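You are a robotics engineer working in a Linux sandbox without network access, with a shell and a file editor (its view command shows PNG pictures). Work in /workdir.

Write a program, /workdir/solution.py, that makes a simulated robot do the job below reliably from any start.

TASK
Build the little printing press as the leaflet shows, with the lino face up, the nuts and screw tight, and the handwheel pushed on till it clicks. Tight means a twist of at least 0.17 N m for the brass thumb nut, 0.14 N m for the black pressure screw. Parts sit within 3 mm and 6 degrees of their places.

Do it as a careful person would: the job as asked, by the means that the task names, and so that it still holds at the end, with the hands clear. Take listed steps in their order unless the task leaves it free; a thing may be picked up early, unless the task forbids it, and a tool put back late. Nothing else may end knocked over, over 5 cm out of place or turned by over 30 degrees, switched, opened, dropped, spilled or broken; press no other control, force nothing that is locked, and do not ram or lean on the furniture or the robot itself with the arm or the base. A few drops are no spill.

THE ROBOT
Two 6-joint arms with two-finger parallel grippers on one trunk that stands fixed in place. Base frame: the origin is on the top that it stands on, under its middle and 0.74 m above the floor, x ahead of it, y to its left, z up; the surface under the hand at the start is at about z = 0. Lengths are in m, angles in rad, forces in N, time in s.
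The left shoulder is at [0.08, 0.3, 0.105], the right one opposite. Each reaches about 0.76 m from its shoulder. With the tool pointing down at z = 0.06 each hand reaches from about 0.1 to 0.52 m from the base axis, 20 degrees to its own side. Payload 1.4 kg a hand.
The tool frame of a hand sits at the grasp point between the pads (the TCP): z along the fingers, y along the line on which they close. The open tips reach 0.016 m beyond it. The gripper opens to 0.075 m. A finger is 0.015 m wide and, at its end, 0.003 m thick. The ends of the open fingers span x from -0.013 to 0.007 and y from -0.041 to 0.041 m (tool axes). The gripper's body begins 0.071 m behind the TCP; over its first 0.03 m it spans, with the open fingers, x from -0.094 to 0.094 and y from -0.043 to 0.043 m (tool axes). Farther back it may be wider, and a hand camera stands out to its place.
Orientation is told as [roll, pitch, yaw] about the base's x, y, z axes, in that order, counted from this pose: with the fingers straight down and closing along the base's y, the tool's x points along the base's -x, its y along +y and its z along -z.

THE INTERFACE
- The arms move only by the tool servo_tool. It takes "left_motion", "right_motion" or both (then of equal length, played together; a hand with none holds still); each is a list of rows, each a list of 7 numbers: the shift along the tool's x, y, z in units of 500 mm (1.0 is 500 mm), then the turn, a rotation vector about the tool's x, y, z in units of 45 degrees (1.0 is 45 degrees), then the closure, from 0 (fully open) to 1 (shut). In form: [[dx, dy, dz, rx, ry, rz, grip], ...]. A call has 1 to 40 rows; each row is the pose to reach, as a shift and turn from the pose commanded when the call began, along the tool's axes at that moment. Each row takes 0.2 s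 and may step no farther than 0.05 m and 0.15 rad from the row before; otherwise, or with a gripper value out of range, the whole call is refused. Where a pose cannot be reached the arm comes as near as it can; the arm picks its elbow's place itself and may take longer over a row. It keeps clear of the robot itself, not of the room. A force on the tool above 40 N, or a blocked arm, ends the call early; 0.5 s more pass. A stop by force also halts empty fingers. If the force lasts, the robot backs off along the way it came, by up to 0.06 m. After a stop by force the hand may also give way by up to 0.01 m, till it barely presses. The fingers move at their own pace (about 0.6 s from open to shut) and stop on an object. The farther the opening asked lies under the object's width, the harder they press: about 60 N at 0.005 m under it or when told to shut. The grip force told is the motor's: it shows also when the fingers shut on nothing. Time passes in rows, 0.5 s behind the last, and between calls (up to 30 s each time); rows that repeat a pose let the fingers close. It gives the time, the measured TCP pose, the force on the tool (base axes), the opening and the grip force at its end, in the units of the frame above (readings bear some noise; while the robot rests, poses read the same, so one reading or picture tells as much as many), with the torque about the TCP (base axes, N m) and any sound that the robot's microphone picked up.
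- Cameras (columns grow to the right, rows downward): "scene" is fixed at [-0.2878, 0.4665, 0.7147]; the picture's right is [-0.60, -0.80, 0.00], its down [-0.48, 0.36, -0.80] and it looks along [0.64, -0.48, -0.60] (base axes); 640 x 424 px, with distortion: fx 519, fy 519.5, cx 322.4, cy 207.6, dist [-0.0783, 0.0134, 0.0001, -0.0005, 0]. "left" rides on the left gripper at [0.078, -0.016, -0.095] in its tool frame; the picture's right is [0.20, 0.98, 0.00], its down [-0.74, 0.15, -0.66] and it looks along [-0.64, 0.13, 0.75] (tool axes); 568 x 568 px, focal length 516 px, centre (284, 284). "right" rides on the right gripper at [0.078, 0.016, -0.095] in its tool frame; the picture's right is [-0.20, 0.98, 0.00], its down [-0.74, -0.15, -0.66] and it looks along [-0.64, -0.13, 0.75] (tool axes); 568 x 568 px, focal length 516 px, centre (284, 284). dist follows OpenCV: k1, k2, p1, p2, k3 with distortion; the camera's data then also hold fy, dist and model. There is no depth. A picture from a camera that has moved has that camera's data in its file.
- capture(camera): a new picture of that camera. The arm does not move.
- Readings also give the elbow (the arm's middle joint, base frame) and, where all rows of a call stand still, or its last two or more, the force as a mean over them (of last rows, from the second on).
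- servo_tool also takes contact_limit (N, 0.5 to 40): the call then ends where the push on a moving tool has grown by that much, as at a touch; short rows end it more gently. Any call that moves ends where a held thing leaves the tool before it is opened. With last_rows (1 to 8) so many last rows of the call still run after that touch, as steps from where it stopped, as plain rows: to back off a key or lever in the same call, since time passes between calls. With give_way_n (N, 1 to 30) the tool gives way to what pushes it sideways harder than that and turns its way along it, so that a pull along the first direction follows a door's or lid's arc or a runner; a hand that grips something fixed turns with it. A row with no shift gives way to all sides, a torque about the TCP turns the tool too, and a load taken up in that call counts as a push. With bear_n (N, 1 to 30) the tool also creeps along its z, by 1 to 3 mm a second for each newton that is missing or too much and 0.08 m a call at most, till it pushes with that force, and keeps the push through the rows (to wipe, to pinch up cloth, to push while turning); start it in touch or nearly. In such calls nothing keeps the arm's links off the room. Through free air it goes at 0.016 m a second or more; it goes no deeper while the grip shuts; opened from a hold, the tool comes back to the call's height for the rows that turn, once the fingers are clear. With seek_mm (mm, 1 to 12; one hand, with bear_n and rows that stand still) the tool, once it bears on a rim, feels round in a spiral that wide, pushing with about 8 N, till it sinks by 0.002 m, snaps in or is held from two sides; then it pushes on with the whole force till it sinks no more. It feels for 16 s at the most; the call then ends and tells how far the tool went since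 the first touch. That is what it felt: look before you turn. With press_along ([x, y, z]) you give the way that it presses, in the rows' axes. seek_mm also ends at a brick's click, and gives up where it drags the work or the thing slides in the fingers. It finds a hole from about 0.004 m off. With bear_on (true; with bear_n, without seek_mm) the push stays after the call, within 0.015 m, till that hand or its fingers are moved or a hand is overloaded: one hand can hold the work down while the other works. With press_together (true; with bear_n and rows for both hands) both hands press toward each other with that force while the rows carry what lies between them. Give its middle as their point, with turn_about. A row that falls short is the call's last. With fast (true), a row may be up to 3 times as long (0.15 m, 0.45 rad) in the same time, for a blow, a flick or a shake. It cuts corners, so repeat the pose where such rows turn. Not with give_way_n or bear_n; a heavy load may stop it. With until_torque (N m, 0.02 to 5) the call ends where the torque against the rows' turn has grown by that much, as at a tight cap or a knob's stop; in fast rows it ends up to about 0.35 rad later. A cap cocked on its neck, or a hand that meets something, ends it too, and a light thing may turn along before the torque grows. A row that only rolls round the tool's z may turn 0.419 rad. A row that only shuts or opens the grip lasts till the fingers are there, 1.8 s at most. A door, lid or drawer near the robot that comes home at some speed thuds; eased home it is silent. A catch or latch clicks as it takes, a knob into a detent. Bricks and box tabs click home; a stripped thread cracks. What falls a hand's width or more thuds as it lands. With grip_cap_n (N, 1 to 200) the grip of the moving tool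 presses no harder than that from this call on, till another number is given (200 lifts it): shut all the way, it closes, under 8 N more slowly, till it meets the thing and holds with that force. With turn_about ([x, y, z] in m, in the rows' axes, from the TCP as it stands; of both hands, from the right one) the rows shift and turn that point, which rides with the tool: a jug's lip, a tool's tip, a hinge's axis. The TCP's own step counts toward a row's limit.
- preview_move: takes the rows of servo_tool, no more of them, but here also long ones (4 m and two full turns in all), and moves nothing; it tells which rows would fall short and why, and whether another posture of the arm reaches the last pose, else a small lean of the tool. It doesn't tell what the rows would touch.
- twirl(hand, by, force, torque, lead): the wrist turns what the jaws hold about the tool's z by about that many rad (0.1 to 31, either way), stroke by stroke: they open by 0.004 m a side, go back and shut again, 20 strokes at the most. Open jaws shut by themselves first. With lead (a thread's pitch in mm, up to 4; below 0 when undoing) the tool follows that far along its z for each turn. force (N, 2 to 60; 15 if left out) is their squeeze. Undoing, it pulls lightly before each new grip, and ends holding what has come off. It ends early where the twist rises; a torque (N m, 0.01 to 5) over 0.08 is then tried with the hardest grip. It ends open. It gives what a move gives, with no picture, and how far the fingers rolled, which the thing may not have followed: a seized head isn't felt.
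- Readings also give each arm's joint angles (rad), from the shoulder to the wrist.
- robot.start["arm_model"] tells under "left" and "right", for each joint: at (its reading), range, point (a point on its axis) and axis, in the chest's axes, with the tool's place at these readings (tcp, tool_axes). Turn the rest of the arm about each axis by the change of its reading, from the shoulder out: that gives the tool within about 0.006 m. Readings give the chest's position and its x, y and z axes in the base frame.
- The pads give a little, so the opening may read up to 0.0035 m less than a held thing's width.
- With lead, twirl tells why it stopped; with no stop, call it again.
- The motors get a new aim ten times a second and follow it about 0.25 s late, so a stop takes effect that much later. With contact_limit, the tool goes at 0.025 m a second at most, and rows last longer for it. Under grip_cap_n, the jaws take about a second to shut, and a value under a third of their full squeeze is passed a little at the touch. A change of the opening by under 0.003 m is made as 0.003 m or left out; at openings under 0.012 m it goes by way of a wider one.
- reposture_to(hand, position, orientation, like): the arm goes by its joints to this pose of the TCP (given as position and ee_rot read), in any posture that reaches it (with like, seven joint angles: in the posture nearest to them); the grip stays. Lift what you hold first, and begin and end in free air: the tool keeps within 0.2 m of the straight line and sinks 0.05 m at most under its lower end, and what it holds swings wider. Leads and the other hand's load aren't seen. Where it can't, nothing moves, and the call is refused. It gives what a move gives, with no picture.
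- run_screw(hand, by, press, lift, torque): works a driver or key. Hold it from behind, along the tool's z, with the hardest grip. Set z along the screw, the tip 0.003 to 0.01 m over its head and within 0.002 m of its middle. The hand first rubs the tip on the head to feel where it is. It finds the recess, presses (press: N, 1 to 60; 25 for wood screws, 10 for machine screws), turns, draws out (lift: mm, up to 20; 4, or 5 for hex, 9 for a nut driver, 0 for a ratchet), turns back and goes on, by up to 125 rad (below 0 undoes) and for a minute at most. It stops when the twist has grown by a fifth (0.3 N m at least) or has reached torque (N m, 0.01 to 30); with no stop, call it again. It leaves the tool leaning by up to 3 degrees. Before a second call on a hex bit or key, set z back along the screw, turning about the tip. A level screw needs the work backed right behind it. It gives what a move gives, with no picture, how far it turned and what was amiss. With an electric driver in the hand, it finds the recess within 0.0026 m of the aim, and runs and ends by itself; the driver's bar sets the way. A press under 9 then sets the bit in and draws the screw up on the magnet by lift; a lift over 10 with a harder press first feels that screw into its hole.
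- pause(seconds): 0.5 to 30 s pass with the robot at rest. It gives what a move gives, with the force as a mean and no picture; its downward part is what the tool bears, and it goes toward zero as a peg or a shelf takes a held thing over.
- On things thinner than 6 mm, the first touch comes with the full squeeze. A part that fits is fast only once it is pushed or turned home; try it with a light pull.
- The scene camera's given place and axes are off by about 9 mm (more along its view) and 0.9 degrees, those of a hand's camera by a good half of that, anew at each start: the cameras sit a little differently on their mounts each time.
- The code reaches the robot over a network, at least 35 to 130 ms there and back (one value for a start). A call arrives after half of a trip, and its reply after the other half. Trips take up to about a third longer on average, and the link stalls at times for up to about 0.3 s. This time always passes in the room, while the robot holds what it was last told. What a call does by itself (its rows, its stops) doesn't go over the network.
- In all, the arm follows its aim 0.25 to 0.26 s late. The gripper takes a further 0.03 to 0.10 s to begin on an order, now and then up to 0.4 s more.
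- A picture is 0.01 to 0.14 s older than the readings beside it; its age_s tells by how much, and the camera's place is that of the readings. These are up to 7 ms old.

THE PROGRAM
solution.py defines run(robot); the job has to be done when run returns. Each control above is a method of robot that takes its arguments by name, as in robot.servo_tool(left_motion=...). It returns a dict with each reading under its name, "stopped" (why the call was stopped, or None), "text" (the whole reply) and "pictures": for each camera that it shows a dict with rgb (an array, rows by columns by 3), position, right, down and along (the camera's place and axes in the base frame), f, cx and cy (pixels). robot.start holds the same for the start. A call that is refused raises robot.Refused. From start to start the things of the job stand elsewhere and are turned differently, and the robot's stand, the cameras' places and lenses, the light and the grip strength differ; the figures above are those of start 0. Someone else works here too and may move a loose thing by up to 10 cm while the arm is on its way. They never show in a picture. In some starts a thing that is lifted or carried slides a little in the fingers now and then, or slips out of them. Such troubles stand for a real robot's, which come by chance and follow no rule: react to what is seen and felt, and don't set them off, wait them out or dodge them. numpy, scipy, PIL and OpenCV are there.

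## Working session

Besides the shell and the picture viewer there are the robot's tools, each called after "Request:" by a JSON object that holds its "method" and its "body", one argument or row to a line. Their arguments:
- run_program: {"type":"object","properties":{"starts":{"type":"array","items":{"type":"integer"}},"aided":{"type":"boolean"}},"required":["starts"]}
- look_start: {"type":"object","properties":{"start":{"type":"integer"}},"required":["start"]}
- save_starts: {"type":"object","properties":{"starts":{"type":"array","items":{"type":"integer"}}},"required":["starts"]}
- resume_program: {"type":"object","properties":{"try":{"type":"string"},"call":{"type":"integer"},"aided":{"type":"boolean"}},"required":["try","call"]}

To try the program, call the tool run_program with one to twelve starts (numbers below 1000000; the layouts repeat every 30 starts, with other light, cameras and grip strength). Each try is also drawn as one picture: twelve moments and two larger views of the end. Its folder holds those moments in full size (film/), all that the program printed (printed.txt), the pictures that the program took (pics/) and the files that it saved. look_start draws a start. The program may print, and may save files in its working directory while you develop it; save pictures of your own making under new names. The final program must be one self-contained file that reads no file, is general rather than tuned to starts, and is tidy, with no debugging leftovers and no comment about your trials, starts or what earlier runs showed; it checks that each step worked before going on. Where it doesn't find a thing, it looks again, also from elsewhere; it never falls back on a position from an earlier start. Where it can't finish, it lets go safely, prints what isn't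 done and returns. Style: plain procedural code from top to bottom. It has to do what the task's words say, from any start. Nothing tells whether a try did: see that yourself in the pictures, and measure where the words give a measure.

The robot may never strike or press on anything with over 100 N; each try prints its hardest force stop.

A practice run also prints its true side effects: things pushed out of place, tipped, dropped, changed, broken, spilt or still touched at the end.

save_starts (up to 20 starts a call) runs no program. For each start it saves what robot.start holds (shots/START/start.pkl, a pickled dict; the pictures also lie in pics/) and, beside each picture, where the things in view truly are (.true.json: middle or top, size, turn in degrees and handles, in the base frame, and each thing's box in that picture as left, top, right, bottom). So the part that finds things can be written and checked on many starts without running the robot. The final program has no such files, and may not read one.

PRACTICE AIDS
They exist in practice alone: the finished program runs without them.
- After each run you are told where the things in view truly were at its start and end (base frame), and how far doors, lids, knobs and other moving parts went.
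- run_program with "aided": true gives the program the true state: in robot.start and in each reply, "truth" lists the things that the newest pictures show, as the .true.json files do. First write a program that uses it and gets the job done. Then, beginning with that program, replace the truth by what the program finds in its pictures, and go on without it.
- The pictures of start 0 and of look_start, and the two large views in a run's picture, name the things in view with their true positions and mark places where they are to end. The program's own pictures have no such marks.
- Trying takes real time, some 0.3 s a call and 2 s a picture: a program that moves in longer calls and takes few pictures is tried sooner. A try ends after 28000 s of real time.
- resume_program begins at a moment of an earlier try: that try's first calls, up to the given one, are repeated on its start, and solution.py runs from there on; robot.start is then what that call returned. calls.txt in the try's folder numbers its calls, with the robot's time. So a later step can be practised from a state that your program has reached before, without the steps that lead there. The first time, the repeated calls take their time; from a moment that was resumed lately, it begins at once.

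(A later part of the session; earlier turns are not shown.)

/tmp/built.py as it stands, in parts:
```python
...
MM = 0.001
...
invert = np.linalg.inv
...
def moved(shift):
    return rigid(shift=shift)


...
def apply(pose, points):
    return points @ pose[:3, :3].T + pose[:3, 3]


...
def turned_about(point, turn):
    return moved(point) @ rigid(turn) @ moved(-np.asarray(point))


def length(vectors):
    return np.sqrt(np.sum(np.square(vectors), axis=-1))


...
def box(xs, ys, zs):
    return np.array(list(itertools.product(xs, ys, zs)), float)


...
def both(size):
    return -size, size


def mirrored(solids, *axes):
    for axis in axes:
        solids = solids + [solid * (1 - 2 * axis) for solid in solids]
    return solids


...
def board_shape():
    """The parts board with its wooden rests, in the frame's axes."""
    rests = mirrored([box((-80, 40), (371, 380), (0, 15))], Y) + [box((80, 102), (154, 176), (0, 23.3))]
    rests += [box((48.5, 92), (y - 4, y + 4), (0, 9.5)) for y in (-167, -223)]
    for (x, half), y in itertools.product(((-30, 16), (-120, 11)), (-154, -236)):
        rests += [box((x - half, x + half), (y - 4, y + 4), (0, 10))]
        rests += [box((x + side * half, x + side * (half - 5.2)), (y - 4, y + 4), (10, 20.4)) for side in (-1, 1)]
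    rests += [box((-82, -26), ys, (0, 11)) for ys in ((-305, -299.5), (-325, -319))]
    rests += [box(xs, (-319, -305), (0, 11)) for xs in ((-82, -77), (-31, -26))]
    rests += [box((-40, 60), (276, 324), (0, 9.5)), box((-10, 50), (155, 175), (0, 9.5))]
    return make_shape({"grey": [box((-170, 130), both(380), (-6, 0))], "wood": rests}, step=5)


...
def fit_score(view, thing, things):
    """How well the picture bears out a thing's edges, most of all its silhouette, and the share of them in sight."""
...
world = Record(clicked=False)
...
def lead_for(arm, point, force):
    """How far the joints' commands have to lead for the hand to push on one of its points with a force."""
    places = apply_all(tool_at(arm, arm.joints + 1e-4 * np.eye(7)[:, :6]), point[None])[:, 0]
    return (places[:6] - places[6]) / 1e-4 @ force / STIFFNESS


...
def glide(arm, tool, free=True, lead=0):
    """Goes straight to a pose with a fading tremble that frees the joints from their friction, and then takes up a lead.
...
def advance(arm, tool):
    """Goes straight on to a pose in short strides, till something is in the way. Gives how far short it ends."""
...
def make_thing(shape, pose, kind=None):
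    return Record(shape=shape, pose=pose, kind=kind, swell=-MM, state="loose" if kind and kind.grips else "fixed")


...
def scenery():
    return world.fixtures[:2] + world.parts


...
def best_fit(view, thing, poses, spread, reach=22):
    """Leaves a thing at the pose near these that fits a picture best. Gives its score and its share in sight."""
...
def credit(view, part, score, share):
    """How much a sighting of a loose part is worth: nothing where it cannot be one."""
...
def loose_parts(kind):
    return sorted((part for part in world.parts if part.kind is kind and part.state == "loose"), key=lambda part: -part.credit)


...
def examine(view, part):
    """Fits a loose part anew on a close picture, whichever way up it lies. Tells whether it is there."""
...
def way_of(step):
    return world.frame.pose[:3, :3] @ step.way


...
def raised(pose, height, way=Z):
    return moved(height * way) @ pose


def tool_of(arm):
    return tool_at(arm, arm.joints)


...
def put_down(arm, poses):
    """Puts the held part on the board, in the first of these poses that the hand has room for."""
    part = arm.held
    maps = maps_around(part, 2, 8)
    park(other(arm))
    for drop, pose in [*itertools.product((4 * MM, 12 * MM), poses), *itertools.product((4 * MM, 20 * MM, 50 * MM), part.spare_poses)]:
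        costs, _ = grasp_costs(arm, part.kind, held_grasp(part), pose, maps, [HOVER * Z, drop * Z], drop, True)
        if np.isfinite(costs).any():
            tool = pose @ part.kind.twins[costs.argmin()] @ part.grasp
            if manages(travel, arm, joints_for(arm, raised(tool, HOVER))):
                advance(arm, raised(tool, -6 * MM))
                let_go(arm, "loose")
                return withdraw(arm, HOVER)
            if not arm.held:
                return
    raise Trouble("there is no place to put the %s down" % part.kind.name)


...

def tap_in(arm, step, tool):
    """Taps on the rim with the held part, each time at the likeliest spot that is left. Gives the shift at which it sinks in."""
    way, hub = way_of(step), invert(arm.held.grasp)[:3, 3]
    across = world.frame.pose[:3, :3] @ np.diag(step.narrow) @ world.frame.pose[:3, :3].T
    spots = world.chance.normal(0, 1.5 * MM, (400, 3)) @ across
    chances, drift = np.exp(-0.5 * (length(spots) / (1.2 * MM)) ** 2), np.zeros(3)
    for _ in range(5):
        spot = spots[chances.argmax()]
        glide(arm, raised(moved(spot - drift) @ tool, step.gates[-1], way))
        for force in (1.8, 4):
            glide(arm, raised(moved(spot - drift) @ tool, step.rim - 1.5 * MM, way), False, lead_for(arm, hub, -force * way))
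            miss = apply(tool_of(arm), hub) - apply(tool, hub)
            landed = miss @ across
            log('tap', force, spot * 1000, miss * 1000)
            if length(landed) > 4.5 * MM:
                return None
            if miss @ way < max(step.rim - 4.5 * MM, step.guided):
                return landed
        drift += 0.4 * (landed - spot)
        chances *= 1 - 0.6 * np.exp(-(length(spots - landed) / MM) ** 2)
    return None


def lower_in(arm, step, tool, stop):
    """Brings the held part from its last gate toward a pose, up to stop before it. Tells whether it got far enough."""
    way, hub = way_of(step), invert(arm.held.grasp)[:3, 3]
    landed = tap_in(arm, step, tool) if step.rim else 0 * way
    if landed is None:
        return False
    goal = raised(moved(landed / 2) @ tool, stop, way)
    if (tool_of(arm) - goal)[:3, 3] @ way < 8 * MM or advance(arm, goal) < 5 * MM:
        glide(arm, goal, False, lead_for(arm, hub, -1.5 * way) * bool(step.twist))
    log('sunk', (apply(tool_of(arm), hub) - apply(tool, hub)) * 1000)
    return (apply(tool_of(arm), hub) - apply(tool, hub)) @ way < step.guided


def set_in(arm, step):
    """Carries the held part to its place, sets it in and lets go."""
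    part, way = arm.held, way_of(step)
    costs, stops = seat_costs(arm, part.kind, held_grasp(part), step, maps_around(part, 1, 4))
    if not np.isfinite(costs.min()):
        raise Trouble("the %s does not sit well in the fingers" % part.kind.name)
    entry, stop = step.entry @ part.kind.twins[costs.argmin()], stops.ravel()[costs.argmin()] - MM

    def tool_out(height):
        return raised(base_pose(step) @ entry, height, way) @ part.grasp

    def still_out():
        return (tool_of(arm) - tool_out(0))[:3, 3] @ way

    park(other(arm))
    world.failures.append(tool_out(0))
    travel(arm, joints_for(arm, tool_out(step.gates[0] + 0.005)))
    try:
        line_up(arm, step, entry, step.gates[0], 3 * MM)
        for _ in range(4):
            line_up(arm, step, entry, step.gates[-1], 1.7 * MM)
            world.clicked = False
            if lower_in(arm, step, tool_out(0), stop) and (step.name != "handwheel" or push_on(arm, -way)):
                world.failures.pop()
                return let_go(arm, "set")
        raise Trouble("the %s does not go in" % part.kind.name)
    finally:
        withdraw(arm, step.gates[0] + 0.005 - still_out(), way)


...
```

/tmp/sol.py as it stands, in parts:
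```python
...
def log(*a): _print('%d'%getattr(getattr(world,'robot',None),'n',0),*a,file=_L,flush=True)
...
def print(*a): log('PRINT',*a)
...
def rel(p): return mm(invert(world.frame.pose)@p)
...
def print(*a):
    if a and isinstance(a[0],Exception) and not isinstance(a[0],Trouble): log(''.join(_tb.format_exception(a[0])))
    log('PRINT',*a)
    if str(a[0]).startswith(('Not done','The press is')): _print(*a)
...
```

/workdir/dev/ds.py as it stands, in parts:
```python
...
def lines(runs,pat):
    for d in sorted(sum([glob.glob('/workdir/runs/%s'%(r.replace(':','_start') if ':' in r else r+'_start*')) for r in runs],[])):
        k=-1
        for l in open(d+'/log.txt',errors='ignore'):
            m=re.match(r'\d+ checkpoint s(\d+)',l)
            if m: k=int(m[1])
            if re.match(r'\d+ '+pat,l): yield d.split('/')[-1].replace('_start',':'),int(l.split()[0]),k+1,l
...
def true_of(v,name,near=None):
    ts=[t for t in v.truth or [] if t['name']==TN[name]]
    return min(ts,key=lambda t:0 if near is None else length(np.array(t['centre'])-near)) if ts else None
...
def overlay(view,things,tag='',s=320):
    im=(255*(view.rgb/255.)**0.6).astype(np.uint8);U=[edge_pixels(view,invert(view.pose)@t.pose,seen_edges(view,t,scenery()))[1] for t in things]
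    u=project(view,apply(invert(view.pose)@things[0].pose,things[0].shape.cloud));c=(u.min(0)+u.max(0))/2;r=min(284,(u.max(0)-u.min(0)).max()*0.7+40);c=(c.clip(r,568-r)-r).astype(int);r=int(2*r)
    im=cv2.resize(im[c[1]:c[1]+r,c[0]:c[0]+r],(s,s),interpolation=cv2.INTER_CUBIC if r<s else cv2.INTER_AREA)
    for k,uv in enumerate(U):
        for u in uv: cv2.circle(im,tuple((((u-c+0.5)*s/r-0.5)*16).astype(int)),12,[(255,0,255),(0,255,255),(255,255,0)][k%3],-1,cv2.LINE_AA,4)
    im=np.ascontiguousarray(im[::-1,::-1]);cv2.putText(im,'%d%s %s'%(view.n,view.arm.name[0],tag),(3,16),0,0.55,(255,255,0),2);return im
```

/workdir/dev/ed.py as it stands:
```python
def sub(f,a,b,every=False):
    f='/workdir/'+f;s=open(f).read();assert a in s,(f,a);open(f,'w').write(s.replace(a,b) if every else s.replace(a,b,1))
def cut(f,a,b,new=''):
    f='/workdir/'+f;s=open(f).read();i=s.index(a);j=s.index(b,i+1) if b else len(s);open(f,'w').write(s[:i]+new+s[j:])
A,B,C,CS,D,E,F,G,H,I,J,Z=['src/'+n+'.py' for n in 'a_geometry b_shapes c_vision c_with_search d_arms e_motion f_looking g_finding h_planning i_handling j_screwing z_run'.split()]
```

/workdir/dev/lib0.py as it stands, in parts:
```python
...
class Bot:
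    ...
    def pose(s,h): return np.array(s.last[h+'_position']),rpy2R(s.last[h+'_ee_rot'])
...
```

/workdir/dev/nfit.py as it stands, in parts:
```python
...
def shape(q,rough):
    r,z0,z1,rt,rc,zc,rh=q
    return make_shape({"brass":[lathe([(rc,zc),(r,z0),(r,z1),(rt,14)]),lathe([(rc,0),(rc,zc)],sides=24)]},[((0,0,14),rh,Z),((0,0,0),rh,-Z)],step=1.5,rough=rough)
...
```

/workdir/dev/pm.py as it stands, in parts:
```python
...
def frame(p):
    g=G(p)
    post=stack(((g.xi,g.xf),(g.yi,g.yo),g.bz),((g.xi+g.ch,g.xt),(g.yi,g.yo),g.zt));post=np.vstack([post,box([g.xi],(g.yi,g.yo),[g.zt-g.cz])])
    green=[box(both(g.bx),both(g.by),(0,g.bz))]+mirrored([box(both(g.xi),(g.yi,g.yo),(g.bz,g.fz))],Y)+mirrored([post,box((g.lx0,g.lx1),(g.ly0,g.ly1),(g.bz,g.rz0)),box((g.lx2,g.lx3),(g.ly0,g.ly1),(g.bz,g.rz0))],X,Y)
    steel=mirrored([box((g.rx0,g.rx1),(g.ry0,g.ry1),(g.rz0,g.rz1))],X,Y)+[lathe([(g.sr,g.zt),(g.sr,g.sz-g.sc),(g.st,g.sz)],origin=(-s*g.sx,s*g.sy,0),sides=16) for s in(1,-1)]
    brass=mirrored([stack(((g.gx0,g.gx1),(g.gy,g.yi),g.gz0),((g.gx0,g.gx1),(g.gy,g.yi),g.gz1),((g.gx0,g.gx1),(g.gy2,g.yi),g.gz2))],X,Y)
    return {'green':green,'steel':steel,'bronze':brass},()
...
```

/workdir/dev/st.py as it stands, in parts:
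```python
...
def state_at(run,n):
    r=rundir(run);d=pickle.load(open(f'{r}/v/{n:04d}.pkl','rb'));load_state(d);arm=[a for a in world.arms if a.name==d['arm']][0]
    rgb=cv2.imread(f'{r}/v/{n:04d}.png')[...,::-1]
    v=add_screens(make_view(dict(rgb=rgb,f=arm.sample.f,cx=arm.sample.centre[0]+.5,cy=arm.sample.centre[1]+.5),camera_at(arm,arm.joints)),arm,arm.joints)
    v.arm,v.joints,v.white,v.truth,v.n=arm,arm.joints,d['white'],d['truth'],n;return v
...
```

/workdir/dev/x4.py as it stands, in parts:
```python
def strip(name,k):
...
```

```bash
cd /workdir/dev; python - <<'E'
from ed import *
cut(I,'def tap_in(','def set_in(','''def tap_in(arm, step, tool):
    """Taps on the rim with the held part, each time at the likeliest spot that is left, and turns it a little where it jams.

    Gives the pose with which it goes in."""
    way, hub = way_of(step), invert(arm.held.grasp)[:3, 3]
    across = world.frame.pose[:3, :3] @ np.diag(step.narrow) @ world.frame.pose[:3, :3].T
    spots = world.chance.normal(0, 1.5 * MM, (400, 3)) @ across
    chances, drift = np.exp(-0.5 * (length(spots) / (1.2 * MM)) ** 2), np.zeros(3)
    for _ in range(5):
        spot = spots[chances.argmax()]
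        glide(arm, raised(moved(spot - drift) @ tool, step.gates[-1], way))
        for force, turn in ((1.8, 0), (4, 0), (4, 1), (4, -1)):
            turned = turned_about(apply(tool, hub), turn * way * 0.6 * MM / arm.held.shape.high[:2].max()) @ tool
            glide(arm, raised(moved(spot - drift) @ turned, step.rim - 1.5 * MM, way), False, lead_for(arm, hub, -force * way))
            miss = apply(tool_of(arm), hub) - apply(tool, hub)
            landed = miss @ across
            log('tap', force, turn, spot * 1000, miss * 1000)
            if length(landed) > 4.5 * MM:
                return None
            if miss @ way < max(step.rim - 4.5 * MM, step.guided):
                return moved(landed / 2) @ turned
            if force == 4 and (step.twist or miss @ way > step.rim - MM):
                break
        drift += 0.4 * (landed - spot)
        chances *= 1 - 0.6 * np.exp(-(length(spots - landed) / MM) ** 2)
    return None


def lower_in(arm, step, tool, stop):
    """Brings the held part from its last gate toward a pose, up to stop before it. Tells whether it got far enough."""
    way, hub = way_of(step), invert(arm.held.grasp)[:3, 3]
    tool = tap_in(arm, step, tool) if step.rim else tool
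    if tool is None:
        return False
    goal = raised(tool, stop, way)
    if (tool_of(arm) - goal)[:3, 3] @ way < 8 * MM or advance(arm, goal) < 5 * MM:
        glide(arm, goal, False, lead_for(arm, hub, -1.5 * way) * bool(step.twist))
    log('sunk', (apply(tool_of(arm), hub) - apply(tool, hub)) * 1000)
    return (apply(tool_of(arm), hub) - apply(tool, hub)) @ way < step.guided


''')
sub(I,'''                advance(arm, raised(tool, -6 * MM))
''','''                any(advance(arm, raised(tool, -6 * MM)) < drop + 0.01 for _ in range(3))
''')
sub(B,'''mirrored([box((-80, 40), (371, 380), (0, 15))], Y) + [box((80, 102), (154, 176), (0, 23.3))]
''','''mirrored([box((-80, 40), (371, 380), (0, 15))], Y)
    rests += [wall + (91, 165, 0) for wall in mirrored([box((7, 11), both(11), (0, 23.3))], X) + mirrored([box(both(7), (7, 11), (0, 23.3))], Y)]
''')
E
cat eb.py; cat st.py; python - <<'E'
from ds import *
for run,n,k,l in lines(['030'],'examine screw'): print(run,n,k,l.strip()[:120])
E
```

```text
# examine benchmark: python eb.py runs kinds part/parts
from ds import *
import time
kinds=sys.argv[2].split(',');a,b=map(int,sys.argv[3].split('/'));seen={}
for k,(run,n,s,l) in enumerate(x for x in lines(sys.argv[1].split(','),'examine') if any(x[3].split(' ',2)[2].startswith(q) for q in kinds)):
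    if k%b!=a: continue
    name=next(q for q in kinds if l.split(' ',2)[2].startswith(q));v=state_at(run,n);part=loose_parts(world.kinds[name])[0]
    examine(v,part);c=middle_of(part);t=true_of(v,name,c);d=length(np.array(t['centre'])-c)*1000 if t else 999
    tilt=np.degrees(np.arccos(part.pose[2,2].clip(-1,1)));f=fit_score(v,part,scenery())
    print(name,run,n,'%.2f'%part.credit,'%.2f/%.2f/%.2f'%(*f,tint_score(v,part,scenery())),'d %.0f'%d,'tilt %.0f %s'%(tilt,t['tilt'] if t else '-'),flush=True)
# offline: load the program with a saved state.  from st import *; v=state_at(dir,n)
import sys,os; sys.path.insert(0,'/workdir/dev')
from dv import *
import glob as _g
_src=''.join(open(f).read() for f in sorted(_g.glob('/workdir/src/*.py')))
open('/tmp/built.py','w').write(_src);exec(compile(_src,'/tmp/built.py','exec'),globals())
def rundir(d): return d if '/' in d else _g.glob('/workdir/runs/%s'%d.replace(':','_start'))[0]
def load_state(d):
    world.kinds,world.chance=getattr(world,'kinds',None) or make_kinds(),np.random.default_rng(0)
    if not hasattr(world,'_sh'): world._sh=frame_shape(),board_shape(),surroundings_shape()
    world.fixtures=[make_thing(s,d['frame']) for s in world._sh];world.frame=world.fixtures[0]
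    world.unseen,world.margin,world.failures,world.looker=d['unseen'],d['margin'],d['failures'],None;world.mistakes=[]
    world.parts=[Record(**p|dict(kind=world.kinds[p['kind']],shape=world.kinds[p['kind']].shape)) for p in d['parts']]
    world.arms=[Record(**a|dict(held=None if a['held'] is None else world.parts[a['held']])) for a in d['arms']]
    map_ground()
def state_at(run,n):
    r=rundir(run);d=pickle.load(open(f'{r}/v/{n:04d}.pkl','rb'));load_state(d);arm=[a for a in world.arms if a.name==d['arm']][0]
    rgb=cv2.imread(f'{r}/v/{n:04d}.png')[...,::-1]
    v=add_screens(make_view(dict(rgb=rgb,f=arm.sample.f,cx=arm.sample.centre[0]+.5,cy=arm.sample.centre[1]+.5),camera_at(arm,arm.joints)),arm,arm.joints)
    v.arm,v.joints,v.white,v.truth,v.n=arm,arm.joints,d['white'],d['truth'],n;return v
def mm(T): return np.r_[twist(T)[:3]*1000,np.degrees(twist(T)[3:])].round(1)
def rel(p): return mm(invert(world.frame.pose)@p)
_ls=load_state
def load_state(d):
    _ls(d)
    for arm in world.arms:
        if not hasattr(arm,'rest'):
            arm.bars=np.zeros((0,6));arm.rest=solve(arm,moved((0.24,0.41*arm.side,0.2))@rigid(0.55*arm.side*Z)@rigid(-0.3*Y)@TOOL_DOWN);arm.neighbour=balls(arm,arm.rest)[:7]*(1-2*Y)
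030:34 70 0 70 examine screw 0.00 0.09/0.16/0.90 [-248.6  344.2   25.2   12.7  -93.5   10.4]
030:34 70 0 70 examine screw 0.00 0.36/1.00/0.91 [-251.   254.2   35.7  -12.4  -86.1  -19.5]
030:34 70 0 70 examine screw 0.00 0.49/0.50/0.38 [-343.5   29.3   18.9  -69.   -63.2  -72.2]
030:34 70 0 70 examine screw 0.00 0.00/0.00/0.00 [-325.9   17.7   -0.3   -1.4   -1.3   -0.9]
030:34 72 0 72 examine screw 0.00 0.40/1.00/0.75 [160.8  64.1  25.1 111.2 -32.5 110.4]
030:34 72 0 72 examine screw 0.00 0.33/0.37/0.33 [ 20.6  52.1  23.4   8.6 -88.    6.2]
030:34 72 0 72 examine screw 0.00 0.59/1.00/0.63 [  69.6 -123.6   16.9   65.1  -68.9   71.1]
030:34 72 0 72 examine screw 0.00 0.38/1.00/0.60 [244.1  53.4  11.3   9.3 -86.9   7.5]
030:34 74 0 74 examine screw 1.23 0.78/1.00/0.92 [126.3 181.8  46.8  22.7 -95.8  14.8]
030:34 74 0 74 examine screw 1.19 0.85/0.84/0.95 [134.  189.6   1.1  14.9 -51.   20.3]
030:34 74 0 74 examine screw 0.00 0.33/0.86/0.87 [217.8 211.2 -38.    4.2 -82.8   8.5]
030:34 74 0 74 examine screw 0.00 0.13/0.23/0.96 [ 99.3 -13.8  21.  -71.6 -69.4 -71.1]
030:34 808 12 808 examine screw 1.24 0.83/1.00/0.78 [123.7 161.4  26.3  -4.7 -69.2  -3.2]
030:34 900 12 900 examine screw 0.00 0.00/0.00/0.00 [ 30.8 -25.8  36.2 -75.9 -66.4 -79.7]
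030:34 900 12 900 examine screw 0.00 0.47/1.00/0.51 [ -9.6  98.7  42.1  63.1 -73.5  71.4]
030:34 903 12 903 examine screw 0.19 0.70/1.00/0.36 [126.5  51.6  44.6  -5.3  -1.5   3.6]
030:34 905 12 905 examine screw 0.00 0.22/1.00/0.16 [126.5  51.6  44.6  -5.3  -1.5   3.6]
030:34 909 12 909 examine screw 0.00 0.39/1.00/0.14 [126.5  51.6  44.6  -5.3  -1.5   3.6]
030:34 914 12 914 examine screw 0.00 0.25/1.00/0.19 [126.5  51.6  44.6  -5.3  -1.5   3.6]
030:34 919 12 919 examine screw 0.00 0.00/0.19/0.00 [-31.5  53.8   1.    1.   -2.5  -1.8]
030:34 919 12 919 examine screw 0.00 0.39/1.00/0.42 [228.2 179.4  20.5 -68.9 -68.2 -70.2]
030:34 922 12 922 examine screw 0.00 0.00/0.00/0.00 [26.5  5.5  7.   1.6 -4.1 -3.1]
030:34 922 12 922 examine screw 0.00 0.27/1.00/0.15 [178.8 -63.3  15.7  64.3 -69.2  69.2]
030:34 922 12 922 examine screw 0.00 0.43/0.43/0.02 [ 40.9 -47.5  23.7  -7.  -92.9 -12.5]
030:34 924 12 924 examine screw 0.00 0.49/1.00/0.52 [149.2  40.8  39.2 119.3 -18.5 126.5]
030:34 924 12 924 examine screw 0.00 0.57/1.00/0.27 [175.7 -64.1  17.7  71.9 -69.5  67.1]
030:34 924 12 924 examine screw 0.00 0.51/1.00/0.79 [183.5 103.   -4.4 106.1 -33.  100.7]
030:34 927 12 927 examine screw 0.00 0.01/0.08/1.00 [ -52.6   45.6   33.4 -122.9    8.2 -130.5]
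030:34 927 12 927 examine screw 0.00 0.35/0.10/1.00 [-47.7  75.1  -1.7 119.4  -7.9 119.4]
030:34 927 12 927 examine screw 0.00 0.00/0.00/0.00 [ 30.7  43.7   6.7  -8.6 -87.   -6.3]
030:34 927 12 927 examine screw 0.00 0.00/0.00/0.00 [ 25.3   6.4  32.2  -5.2 -90.3 -12. ]
030:34 930 12 930 examine screw 0.00 0.33/0.81/0.66 [  -0.9  178.6   14.7 -123.6  -13.9 -128.8]
030:34 932 12 932 examine screw 0.00 0.28/0.98/0.51 [ -55.4 -362.8   14.2  -66.4  -73.2  -62.7]
030:34 932 12 932 examine screw 0.00 0.50/1.00/0.43 [ -86.8 -330.7   34.1   69.6  -68.6   80.4]
030:34 932 12 932 examine screw 0.98 0.70/1.00/0.37 [ 112.9 -182.9   56.5  159.3  -41.   -46.6]
030:34 934 12 934 examine screw 0.00 0.00/0.00/0.00 [-360.   411.5   14.5  113.1  -26.3  115.9]
030:34 934 12 934 examine screw 0.00 0.00/0.00/0.00 [-277.2  331.9   27.9 -105.   -34.6 -103.7]
030:34 934 12 934 examine screw 0.00 0.28/0.43/0.94 [-307.8  328.1   29.7  114.8  -24.5  107.6]
030:34 934 12 934 examine screw 0.00 0.00/0.00/0.00 [-325.7  381.1   24.8 -112.   -35.1 -103. ]
030:34 936 12 936 examine screw 0.00 0.50/0.73/0.57 [  7.8  90.5  19.1  68.7 -72.5  69.2]
030:34 936 12 936 examine screw 0.00 0.47/0.84/0.65 [-26.7  95.9  16.4  79.5 -64.6  71.5]
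030:34 938 12 938 examine screw 0.00 0.34/0.97/0.61 [   5.8 -331.5   16.    73.7  -67.5   62.8]
030:34 938 12 938 examine screw 0.00 0.34/0.50/0.83 [ -40.  -323.9   13.5   65.3  -74.4   71.8]
030:34 938 12 938 examine screw 0.00 0.41/0.86/0.54 [ -74.6 -333.9   16.3   74.7  -63.6   76.4]
030:34 938 12 938 examine screw 0.00 0.43/1.00/0.28 [ -48.8 -414.6   16.1  -69.2  -69.1  -71.6]
030:34 940 12 940 examine screw 0.00 0.00/0.00/0.00 [26.9 -6.2  5.4  3.1 -4.5 -0.2]
030:34 940 12 940 examine screw 0.00 0.00/0.00/0.00 [ -57.2   -2.6   17.6 -122.7  -16.1 -128.5]
030:34 943 12 943 examine screw 0.00 0.33/1.00/0.90 [-248.8 -219.3    2.1  -52.9  -74.5  -59.2]
030:34 943 12 943 examine screw 0.00 0.40/0.84/0.85 [-259.9 -222.2    4.3   -0.3    0.6   -1.8]
030:34 943 12 943 examine screw 0.92 0.77/0.70/0.86 [-274.8 -244.8   10.9  -29.9   15.6   -5.6]
030:34 943 12 943 examine screw 0.40 0.69/0.85/0.86 [-259.7 -222.9   33.7  -20.6   16.6   -0.3]
030:34 945 12 945 examine screw 0.00 0.00/0.00/0.00 [-15.  -16.2  14.5 -70.3 -66.3 -68. ]
030:34 945 12 945 examine screw 0.00 0.49/0.76/0.54 [ 39.5 -58.4  12.8   3.2 -87.8   8.6]
030:34 945 12 945 examine screw 0.00 0.26/1.00/0.51 [  63.9 -201.7   23.1  -77.4  -69.3  -68.8]
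030:34 945 12 945 examine screw 0.00 0.57/0.27/0.00 [ 58.6 -36.6  15.4   0.9  -6.3  -1.5]
030:34 947 12 947 examine screw 0.00 0.44/1.00/0.73 [-250.1  280.7   11.1   69.6  -64.8   68.3]
030:34 950 12 950 examine screw 0.00 0.46/1.00/0.83 [-282.6 -198.7   12.7  127.4   -4.5  125.2]
030:34 950 12 950 examine screw 0.00 0.00/0.00/0.00 [-322.3 -366.1   29.1 -100.3  -45.4  -98.2]
030:34 950 12 950 examine screw 0.00 0.00/0.00/0.00 [-283.5 -296.3    8.4  127.5   -6.9  123.7]
030:34 950 12 950 examine screw 0.00 0.38/1.00/0.82 [-294.9 -248.     4.2  -93.6  -46.   -99.5]
030:34 953 12 953 examine screw 0.00 0.50/1.00/0.42 [192.8 308.2  29.9  54.4 -74.2  61.2]
030:34 956 12 956 examine screw 0.00 0.31/0.13/0.45 [-277.8 -283.1   18.   127.1   -2.1  125.5]
030:34 956 12 956 examine screw 0.00 0.34/0.30/0.68 [-274.9 -328.9   19.8  121.   -11.1  120.7]
030:34 961 12 961 examine screw 0.00 0.52/1.00/0.13 [ 74.8 172.5   5.   -1.7  -0.7  -1.9]
030:34 961 12 961 examine screw 0.00 0.41/1.00/0.51 [230.7 193.7  28.9  67.5 -71.7  70.6]
030:34 961 12 961 examine screw 0.00 0.31/0.17/0.00 [-34.9  12.3  26.3   3.9 -87.8   7.6]
030:34 961 12 961 examine screw 0.00 0.64/0.12/0.00 [ 40.9  30.6  22.7  -1.5 -91.5   0.3]
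030:34 964 12 964 examine screw 0.00 0.00/0.00/0.75 [ -44.5  -39.    19.5 -116.8  -12.2 -128.3]
030:34 964 12 964 examine screw 0.00 0.55/0.78/0.53 [-35.   93.3  20.1  74.6 -69.2  78. ]
030:34 964 12 964 examine screw 0.00 0.12/0.16/0.36 [-15.6 -19.5  17.8 -73.  -68.7 -68.7]
030:34 970 12 970 examine screw 0.00 0.64/0.63/0.00 [-38.9   4.1  20.1 -16.4 -91.3 -15.3]
030:34 970 12 970 examine screw 0.00 0.44/1.00/0.11 [ 77.7 169.6   1.2  -3.6   2.   -2.6]
030:34 972 12 972 examine screw 0.00 0.48/1.00/0.43 [209.5 -38.2  13.6  56.7 -70.7  59.4]
030:34 972 12 972 examine screw 0.00 0.34/1.00/0.37 [230.2 -83.   19.5  43.9 -80.7  45.8]
030:34 972 12 972 examine screw 0.00 0.37/0.83/0.59 [124.3  -9.4  15.4   1.  -89.3  -2.8]
030:34 972 12 972 examine screw 0.00 0.29/1.00/0.44 [ 154.4 -137.2   34.2  -88.5  -63.1  -85.5]
030:34 975 12 975 examine screw 0.00 0.27/0.85/0.76 [233.  266.2  21.4 116.3 -21.8 120.4]
030:34 975 12 975 examine screw 0.00 0.37/1.00/0.47 [ 18.5 337.2  24.9 -72.4 -76.8 -70.9]
030:34 977 12 977 examine screw 0.00 0.00/0.00/0.00 [-321.9   -4.6   37.9 -115.8  -25.8 -120.7]
030:34 977 12 977 examine screw 0.00 0.00/0.00/0.00 [-297.8 -101.5   39.1  -64.3  -76.9  -61.6]
030:34 977 12 977 examine screw 0.00 0.00/0.00/0.00 [-278.7 -133.6   15.1  -67.8  -69.7  -64. ]
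030:34 977 12 977 examine screw 0.00 0.44/0.74/0.92 [-261.2  238.1   21.    -6.5  -92.2  -10. ]
030:34 979 12 979 examine screw 0.00 0.24/0.13/0.00 [-186.  -358.8    5.7   13.1  -87.5   11.2]
030:34 979 12 979 examine screw 0.00 0.34/0.28/0.40 [-174.9 -395.3   32.6  -43.1  -83.9  -39.7]
030:34 979 12 979 examine screw 0.00 0.00/0.00/0.00 [-257.2 -316.9    9.1    0.   -90.3   -1.9]
030:34 979 12 979 examine screw 0.00 0.30/0.67/0.94 [-238.4 -268.5  -13.1  -45.4  -75.7  -50.8]
030:34 984 12 984 examine screw 0.00 0.25/0.60/0.73 [-266.2 -257.7   34.   109.7  -25.1  105. ]
030:34 984 12 984 examine screw 0.97 0.69/0.57/0.58 [-251.6 -278.8   -9.1   -2.    22.6  -11.7]
030:34 987 12 987 examine screw 0.00 0.00/0.00/0.00 [  51.7 -117.3   14.7  -58.1  -75.9  -62. ]
030:34 987 12 987 examine screw 0.00 0.00/0.00/0.00 [128.9 -42.1 -10.3  -2.3 -89.9  -9.5]
030:34 987 12 987 examine screw 0.57 0.70/0.75/0.37 [155.8 -60.3  19.  -19.9   1.8   2.5]
030:34 987 12 987 examine screw 0.00 0.36/0.78/0.42 [  34.5   12.4   42.6 -102.9  -43.3 -107.4]
030:34 990 12 990 examine screw 0.00 0.00/0.00/0.00 [-247.  -396.6   -5.   -74.6  -61.7  -79.2]
030:34 990 12 990 examine screw 0.00 0.00/0.00/0.00 [-233.7 -306.7    7.9   -1.5   -2.4    0.9]
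030:34 990 12 990 examine screw 0.00 0.37/1.00/0.95 [-281.7 -211.3    9.8 -125.5    2.6 -128.5]
030:34 990 12 990 examine screw 0.00 0.00/0.00/0.00 [-245.7 -312.8   20.9  -25.8  -87.   -24.4]
030:34 996 12 996 examine screw 0.00 0.44/0.79/0.68 [298.2 217.7  13.6 -76.4 -68.4 -70.6]
030:34 996 12 996 examine screw 0.00 0.53/0.84/0.59 [251.1 221.4  37.  -70.1 -72.2 -73.1]
030:34 996 12 996 examine screw 0.00 0.39/1.00/0.34 [311.3 297.5  14.2  59.8 -73.7  60.3]
030:34 996 12 996 examine screw 0.00 0.58/1.00/0.38 [167.5 220.   15.7 -68.6 -68.1 -70.4]
030:34 998 12 998 examine screw 1.02 0.74/0.66/0.96 [-252.6  242.3    4.5    5.4   -8.9    6.9]
030:34 998 12 998 examine screw 0.00 0.49/0.38/0.46 [-81.6  12.7  29.1 110.4 -21.  111.7]
030:34 1000 12 1000 examine screw 0.00 0.25/0.44/0.31 [-260.8  -50.6    0.7  -49.7  -77.9  -59.1]
030:34 1000 12 1000 examine screw 0.00 0.25/1.00/0.96 [-251.7 -180.7    0.1   49.3  -84.5   47.8]
030:34 1000 12 1000 examine screw 0.00 0.32/0.82/0.55 [-309.3   50.2    7.4   -0.4    4.8   -2.7]
030:34 1000 12 1000 examine screw 0.00 0.28/0.49/0.36 [-252.4  -34.3   31.9  -55.   -79.5  -42.8]
030:34 1003 12 1003 examine screw 0.00 0.71/0.15/0.00 [-31.5  43.2   3.    1.4   0.7  -1.6]
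030:34 1007 12 1007 examine screw 0.00 0.00/0.00/0.00 [-323.6  504.9   13.5   89.6  -52.9   90.2]
030:34 1007 12 1007 examine screw 0.00 0.00/0.00/0.00 [-294.8  388.9   39.6   86.6  -60.6   80.4]
030:34 1007 12 1007 examine screw 0.00 0.00/0.00/0.00 [-301.6  333.9    0.7 -117.4  -23.7 -118.2]
030:34 1007 12 1007 examine screw 0.52 0.71/1.00/0.57 [-231.6  285.3   73.6 -174.1   15.3    9.2]
030:34 1011 12 1011 examine screw 0.00 0.00/0.00/0.00 [-226.6  436.7   61.9   81.   -69.6   74.1]
030:34 1011 12 1011 examine screw 0.00 0.00/0.00/0.00 [-222.5  479.7   33.8   78.   -66.5   81. ]
030:34 1011 12 1011 examine screw 0.00 0.20/0.14/0.78 [-297.6  378.5   34.5   82.3  -64.4   81.5]
030:34 1011 12 1011 examine screw 0.00 0.41/0.91/0.48 [-253.8  312.7   39.3    4.6  -88.1   -2.9]
030:34 1014 12 1014 examine screw 0.00 0.46/1.00/0.43 [262.5 232.3  15.9  65.3 -70.3  67.9]
030:34 1014 12 1014 examine screw 0.00 0.29/1.00/0.37 [238.6 246.7  11.3 -43.1 -78.6 -44.7]
030:34 1014 12 1014 examine screw 0.00 0.46/1.00/0.39 [182.2 213.6  30.1  87.9 -61.   84.8]
030:34 1014 12 1014 examine screw 0.00 0.57/1.00/0.16 [207.5 166.   15.9  51.7 -78.   53.2]
030:34 1019 12 1019 examine screw 0.00 0.52/0.10/0.00 [-388.2 -400.    31.3 -100.9  -43.7  -97. ]
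030:34 1019 12 1019 examine screw 0.00 0.00/0.00/0.00 [-294.3 -279.6   -7.    87.9  -56.4   95. ]
030:34 1019 12 1019 examine screw 1.04 0.78/0.71/0.45 [-251.4 -251.2   37.5  177.9   -0.4   -0.5]
030:34 1019 12 1019 examine screw 0.00 0.57/0.53/0.97 [-270.4 -268.3   24.7   98.2  -50.1   90.4]
030:34 1022 12 1022 examine screw 1.07 0.72/0.67/0.93 [-247.4 -186.2    1.2  -11.6  -11.9    0.8]
030:34 1022 12 1022 examine screw 0.00 0.36/0.79/0.36 [-136.5 -109.6   23.2   70.3  -65.8   78. ]
030:34 1024 12 1024 examine screw 0.00 0.33/1.00/0.48 [ 95.5 318.8  25.5  -3.4 -90.    1.4]
030:34 1024 12 1024 examine screw 0.00 0.34/1.00/0.54 [ 13.2 324.4  30.8 129.7  -1.3 117.6]
030:34 1026 12 1026 examine screw 0.00 0.00/0.00/0.00 [-263.7  -13.9   10.1    5.5  -86.9    3.7]
030:34 1026 12 1026 examine screw 0.00 0.00/0.00/0.00 [-260.2   10.5   27.3   -1.8  -93.     2.7]
030:34 1026 12 1026 examine screw 0.00 0.42/0.55/0.41 [ -13.1 -111.9   44.  -100.7  -47.1 -101.5]
030:34 1026 12 1026 examine screw 0.00 0.60/0.83/0.26 [-280.6   36.8   18.6   -6.5   -0.3   -2. ]
030:34 1028 12 1028 examine screw 0.00 0.00/0.00/0.00 [-324.4 -370.2    8.9  -87.2  -54.8  -92. ]
030:34 1028 12 1028 examine screw 0.00 0.44/1.00/0.82 [-283.1 -216.5   16.2  123.4  -15.8  116. ]
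030:34 1028 12 1028 examine screw 0.00 0.00/0.00/0.00 [-223.7 -313.6   30.9    2.   -87.2    6.3]
030:34 1028 12 1028 examine screw 0.00 0.00/0.00/0.00 [-259.1 -335.8   21.   -17.5  -89.   -16.2]
030:34 1036 12 1036 examine screw 0.00 0.00/0.00/0.00 [ 65.4 -39.5  31.8  -4.7 -90.2   2.7]
030:34 1036 12 1036 examine screw 0.00 0.53/0.88/0.38 [234.1 -81.4  27.8  65.7 -69.3  69.1]
030:34 1036 12 1036 examine screw 0.00 0.00/0.00/0.00 [ 63.2 -58.2   2.8   1.7 -89.7  -4.5]
030:34 1036 12 1036 examine screw 0.00 0.53/1.00/0.25 [212.7  43.5  19.   41.8 -79.3  45.5]
030:34 1038 12 1038 examine screw 0.00 0.53/1.00/0.10 [ 77.6 171.5   3.9  -1.2  -0.3  -1.7]
030:34 1038 12 1038 examine screw 0.00 0.29/1.00/0.43 [ -76.6  304.6   25.6 -131.8    4.3 -118.6]
030:34 1038 12 1038 examine screw 0.00 0.31/1.00/0.50 [  5.8 302.7  21.6   1.9 -89.4  -3.7]
030:34 1040 12 1040 examine screw 0.96 0.84/0.84/0.40 [-255.5  -39.3   17.5  -65.8  -58.2  -36.9]
030:34 1040 12 1040 examine screw 0.00 0.59/0.72/0.69 [-398.6   11.5  -13.7  -66.   -76.5  -70.3]
030:34 1040 12 1040 examine screw 0.00 0.78/0.18/0.31 [-417.8  -40.7   -1.6 -112.2  -25.9 -119.2]
030:34 1040 12 1040 examine screw 0.00 0.00/0.00/0.00 [-429.7  -27.    29.5  -71.5  -68.2  -68.5]
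030:34 1043 12 1043 examine screw 0.00 0.34/0.64/0.83 [-29.7 -96.7  27.2 -93.5 -54.7 -93.2]
030:34 1043 12 1043 examine screw 0.00 0.49/0.69/0.16 [-42.8 -32.9  22.6  -0.4 -93.5  -0.2]
030:34 1056 12 1056 examine screw 1.22 0.90/0.56/0.71 [-259.   -45.4    6.   -53.6  -78.3  -52.2]
030:34 1056 12 1056 examine screw 1.02 0.78/0.66/0.47 [-271.5   -8.    48.  -174.5    0.1    5.2]
030:34 1056 12 1056 examine screw 0.00 0.40/1.00/0.66 [-287.1 -214.8   27.8  126.9   -1.   120.3]
030:34 1056 12 1056 examine screw 0.00 0.32/0.19/0.25 [-257.8 -268.8   10.    -0.1  -90.1   -2.3]
030:34 1059 12 1059 examine screw 1.27 0.91/1.00/0.71 [-258.8  -39.2   13.5  -52.5  -78.3  -51.9]
030:34 1081 12 1081 examine screw 1.28 0.84/1.00/0.89 [-109.7   99.9   14.2  -93.3  -39.9  -83.7]
030:35 838 12 838 examine screw 1.32 0.90/1.00/0.81 [101.4 290.9  14.4  99.7 -40.1  96.2]
030:45 1033 12 1033 examine screw 1.30 0.87/1.00/0.84 [100.1 195.5  16.7 -89.4 -52.2 -93.3]
030:46 802 12 802 examine screw 1.22 0.80/0.97/0.85 [128.4 217.1  11.4  46.2 -83.5  66. ]
030:46 804 12 804 examine screw 1.32 0.90/1.00/0.81 [128.7 217.5  13.8  49.6 -84.4  63.9]
030:46 824 12 824 examine screw 1.37 0.92/1.00/0.92 [-132.1  208.8   16.9  -91.4  -51.8  -92. ]
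030:47 786 12 786 examine screw 1.31 0.87/1.00/0.88 [ -86.   161.5   17.4 -111.3  -32.7 -101.2]
030:48 67 0 67 examine screw 0.00 0.84/0.11/0.00 [-362.2  -33.8   18.   -73.4  -67.1  -68.4]
030:48 67 0 67 examine screw 0.00 0.00/0.00/0.00 [-295.4  -12.7   14.9    9.5  -89.3    3.6]
030:48 67 0 67 examine screw 0.00 0.29/0.94/0.86 [-315.1  167.4   30.9  -67.1  -66.3  -74.7]
030:48 69 0 69 examine screw 1.15 0.71/0.88/1.00 [ -20.5 -168.9   -2.8   13.4  -21.9    1.5]
030:48 69 0 69 examine screw 0.00 0.27/0.89/0.39 [159.6 -32.1  20.9  86.3 -59.5  82.9]
030:48 69 0 69 examine screw 0.00 0.41/1.00/0.24 [198.9 -60.2  43.7  72.  -70.   76.9]
030:48 69 0 69 examine screw 0.00 0.26/1.00/0.32 [ 193.9 -106.1   19.1  -49.3  -80.5  -48.9]
030:48 72 0 72 examine screw 1.19 0.76/1.00/0.86 [  88.6  162.2   77.3 -178.7    3.1    5.7]
030:48 72 0 72 examine screw 0.00 0.44/0.93/0.80 [-37.4 102.1   4.9  -0.5  -1.4  -1.6]
030:48 72 0 72 examine screw 0.00 0.53/1.00/0.75 [156.1 253.9  29.8   3.6 -94.2  -3.7]
030:48 72 0 72 examine screw 0.00 0.54/1.00/0.28 [175.1 121.6  27.4 -88.1 -59.2 -86.3]
030:48 934 12 934 examine screw 1.44 0.99/1.00/0.93 [107.2 179.5  12.8   8.1 -40.1  39.4]
030:48 987 12 987 examine screw 0.00 0.00/0.00/0.00 [  43.5   31.   -10.  -103.4  -46.8  -94.9]
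030:48 987 12 987 examine screw 0.00 0.34/0.64/0.24 [-41.6  -1.7  22.   -3.1 -92.2  -3.5]
030:48 987 12 987 examine screw 0.00 0.00/0.00/0.00 [ 98.3  73.9  12.8  28.6 -86.   29.8]
030:48 987 12 987 examine screw 0.00 0.00/0.00/0.00 [ 26.3 -27.1  36.5 -80.2 -55.3 -86.6]
030:48 989 12 989 examine screw 0.00 0.00/0.00/0.00 [ 38.9  46.4   8.9  52.2 -75.9  50.8]
030:48 989 12 989 examine screw 0.00 0.29/0.43/0.79 [ 27.   87.    3.1  66.8 -73.   56.5]
030:48 989 12 989 examine screw 0.00 0.00/0.00/0.00 [ 18.1 -44.1   6.2 -79.3 -59.9 -76.4]
030:48 991 12 991 examine screw 0.00 0.37/0.70/0.22 [  42.2    7.7   32.6 -125.    10.4 -124.1]
030:48 991 12 991 examine screw 0.00 0.35/1.00/0.34 [163.5  49.4  38.1 104.6 -46.  105.7]
030:48 991 12 991 examine screw 0.00 0.00/0.00/0.00 [ 60.1  38.   12.2  -1.1 -85.2   2.6]
030:48 991 12 991 examine screw 0.00 0.46/1.00/0.23 [192.8  71.4   6.9  70.4 -65.8  66.6]
030:48 993 12 993 examine screw 0.00 0.29/1.00/0.29 [ 184.  -106.9   25.7  -55.3  -77.6  -57. ]
030:48 993 12 993 examine screw 0.00 0.00/0.00/0.00 [  78.8   89.9   47.9  -93.6  -41.4 -102.2]
030:48 993 12 993 examine screw 0.00 0.21/0.63/0.14 [-39.5  -5.3  16.5   1.  -87.   -1.1]
030:48 993 12 993 examine screw 0.00 0.32/0.73/0.18 [  6.5 -35.2  29.6  66.1 -74.4  69.1]
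030:48 996 12 996 examine screw 0.00 0.00/0.00/0.00 [-291.   265.     0.8    4.    -3.1   -3.9]
030:48 996 12 996 examine screw 0.00 0.00/0.00/0.00 [-338.8  264.1    7.1 -119.1  -28.9 -119.3]
030:48 996 12 996 examine screw 0.00 0.00/0.00/0.00 [-290.2  340.8   -2.3   -2.9    0.3   -1.2]
030:48 996 12 996 examine screw 0.00 0.00/0.00/0.00 [-365.8  337.5   12.3  -91.5  -51.6  -94.7]
030:48 999 12 999 examine screw 0.99 0.69/0.96/0.43 [ -48.4 -360.4   33.2  -78.6  -73.8  -69.5]
030:48 999 12 999 examine screw 0.79 0.73/0.97/0.45 [ -52.  -357.6   45.9  -70.4  -74.5  -71.6]
030:48 1002 12 1002 examine screw 0.00 0.00/0.00/0.00 [  27.4   41.3    8.  -103.3  -46.1  -95.3]
030:48 1002 12 1002 examine screw 0.00 0.00/0.00/0.00 [  26.3   38.2   55.8 -177.8    2.9   -0.7]
030:48 1002 12 1002 examine screw 0.00 0.00/0.00/0.00 [ 15.1 110.7  13.7 104.2 -31.7 110.3]
030:48 1002 12 1002 examine screw 0.00 0.36/0.13/0.00 [-8.5 89.3 18.9  6.3 -1.4 -2.4]
030:48 1010 12 1010 examine screw 0.00 0.44/0.77/0.92 [-303.3 -225.    15.9   -4.6   -1.    -1.5]
030:48 1010 12 1010 examine screw 0.00 0.21/0.92/0.68 [-304.5 -268.4   15.1  -73.8  -63.8  -70.3]
030:48 1013 12 1013 examine screw 0.00 0.35/0.90/1.00 [-262.7 -377.    40.5  -52.6  -78.3  -44.3]
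030:48 1013 12 1013 examine screw 0.00 0.38/0.23/1.00 [-302.4 -349.5    1.5   38.6  -87.7   39. ]
030:48 1013 12 1013 examine screw 0.00 0.49/0.93/0.91 [-297.9 -232.7   17.8   60.   -72.8   63.2]
030:48 1013 12 1013 examine screw 0.00 0.54/1.00/0.56 [-294.6 -331.     4.3  -60.2  -77.3  -64.3]
030:48 1018 12 1018 examine screw 1.09 0.74/0.55/0.82 [-16.6   6.1  52.4  -1.6  18.9   8.6]
030:48 1018 12 1018 examine screw 1.10 0.77/1.00/0.51 [-81.5  -9.   60.7 -73.2 -70.4 -73.6]
030:48 1020 12 1020 examine screw 0.00 0.32/1.00/0.41 [-81.5  -9.   60.7 -73.2 -70.4 -73.6]
030:48 1022 12 1022 examine screw 0.00 0.35/0.99/0.27 [-81.5  -9.   60.7 -73.2 -70.4 -73.6]
030:48 1025 12 1025 examine screw 0.00 0.00/0.00/0.00 [100.7 -94.   14.3 -45.5 -80.9 -48. ]
030:48 1025 12 1025 examine screw 0.00 0.47/0.72/0.10 [-44.6  -5.4  25.7  -2.1 -91.2  -0.3]
030:48 1025 12 1025 examine screw 0.00 0.24/0.24/0.60 [ 21.9 -94.6  19.1  92.1 -53.   96. ]
030:48 1025 12 1025 examine screw 0.00 0.64/0.11/0.04 [-16.3 -34.7  -2.5   5.7 -86.4   1.6]
030:48 1027 12 1027 examine screw 0.00 0.00/0.00/0.00 [  53.9  -33.8    3.  -115.6  -18.6 -111.7]
030:48 1027 12 1027 examine screw 0.00 0.00/0.00/0.82 [ 41.1  12.1  30.1  65.2 -72.1  68.7]
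030:48 1027 12 1027 examine screw 0.00 0.43/0.56/0.56 [-56.6  18.5  40.5  61.4 -75.4  71.1]
030:48 1027 12 1027 examine screw 0.00 0.00/0.00/0.00 [ 61.9 -85.6 -14.9 -72.6 -64.1 -67. ]
030:48 1029 12 1029 examine screw 1.27 0.82/1.00/0.92 [ 27.4  64.7  35.6  -8.2 -56.7   7.7]
030:48 1029 12 1029 examine screw 1.17 0.72/1.00/0.93 [  6.6  58.3  18.2 -14.1 -15.9   9.8]
030:48 1029 12 1029 examine screw 0.00 0.32/1.00/0.68 [-54.6  68.   40.2  -0.9  -7.1  -3.9]
030:48 1031 12 1031 examine screw 0.00 0.53/1.00/0.05 [ 27.4  64.7  35.6  -8.2 -56.7   7.7]
030:48 1033 12 1033 examine screw 0.00 0.39/1.00/0.05 [ 27.4  64.7  35.6  -8.2 -56.7   7.7]
030:48 1035 12 1035 examine screw 1.07 0.69/1.00/0.67 [ 32.   79.6  56.4 167.5  -5.   45. ]
030:48 1035 12 1035 examine screw 1.40 0.93/1.00/0.96 [ 95.2  83.6   2.5  -1.3 -69.7  38. ]
030:48 1035 12 1035 examine screw 0.00 0.44/0.69/0.25 [193.4  46.4  54.4  -4.6 -94.3  -0.7]
030:48 1035 12 1035 examine screw 0.00 0.47/0.51/0.08 [-37.8  17.7  39.2   8.9 -90.2  16.8]
030:48 1037 12 1037 examine screw 1.32 0.85/1.00/0.97 [ 95.8  88.3   1.1  -0.8 -70.8  35.6]
030:49 899 12 899 examine screw 1.28 0.86/0.97/0.93 [ 98.5 206.1   8.3 120.4  -8.1 115.8]
030:49 917 12 917 examine screw 1.35 0.95/1.00/0.76 [-155.8  104.9   17.4   91.8  -49.5   86.4]
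030:51 800 12 800 examine screw 1.35 0.92/1.00/0.86 [123.  163.   12.  -50.3 -78.6 -56.5]
030:52 792 12 792 examine screw 1.32 0.86/1.00/0.95 [129.8 217.9  12.8  46.8 -78.4  43.2]
```

```bash
cd /workdir/dev; export OMP_NUM_THREADS=1 OPENBLAS_NUM_THREADS=1; cat > y5.py <<'E'
from ds import *
ims=[]
for a in sys.argv[1:]:
    run,n=a.rsplit(':',1);v=state_at(run,int(n));k=world.kinds['screw']
    ps=loose_parts(k)
    if ps: part=ps[0]
    else: part=make_thing(k.shape,world.frame.pose@moved((.091,.165,0)),k);world.parts.append(part)
    examine(v,part);t=true_of(v,'screw');print(a,'%.2f'%part.credit,np.round(fit_score(v,part,scenery()),2),rel(part.pose),t and (np.round((apply(invert(world.frame.pose),np.array(t['centre'])))*1000),t['tilt']))
    ims.append(overlay(v,[part,world.fixtures[1]],'ex'))
    best_fit(v,part,[world.frame.pose@moved((.091,.165,0))],(20,20,5,10,10,20));f=fit_score(v,part,scenery());print('   up',np.round(f,2),'%.2f'%credit(v,part,*f),rel(part.pose))
    ims.append(overlay(v,[part,world.fixtures[1]],'up'))
cv2.imwrite('/workdir/pics/a.png',np.vstack([np.hstack(ims[0::2]),np.hstack(ims[1::2])])[...,::-1])
E
python y5.py 030:34:808 030:34:74 030:48:934 030:48:72
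```

```text
030:34:808 1.34 [0.95 0.86] [ 82.  165.3   1.3  -0.1   4.1  -6. ] (array([ 94., 155.,  24.]), 0)
   up [0.95 0.84] 1.36 [ 83.4 165.6   0.2   0.7   3.1   2.6]
030:34:74 1.31 [0.91 0.77] [ 89.  166.2  -0.2   0.5   0.8   5. ] (array([ 94., 155.,  24.]), 0)
   up [0.9  0.77] 1.31 [ 88.6 166.1   0.1   0.5   0.9   4.4]
030:48:934 1.34 [0.93 0.84] [ 83.4 165.    1.6  -1.    3.3  -0.2] (array([ 96., 149.,  25.]), 0)
   up [0.96 0.8 ] 1.40 [ 85.3 166.   -0.3  -0.4   2.2  -2.5]
030:48:72 1.36 [0.96 0.89] [ 85.  166.6  -1.9   3.7   0.4  -6.2] (array([ 96., 149.,  25.]), 0)
   up [0.94 0.89] 1.34 [ 84.9 167.1  -0.7   3.9  -0.2   3.5]
```

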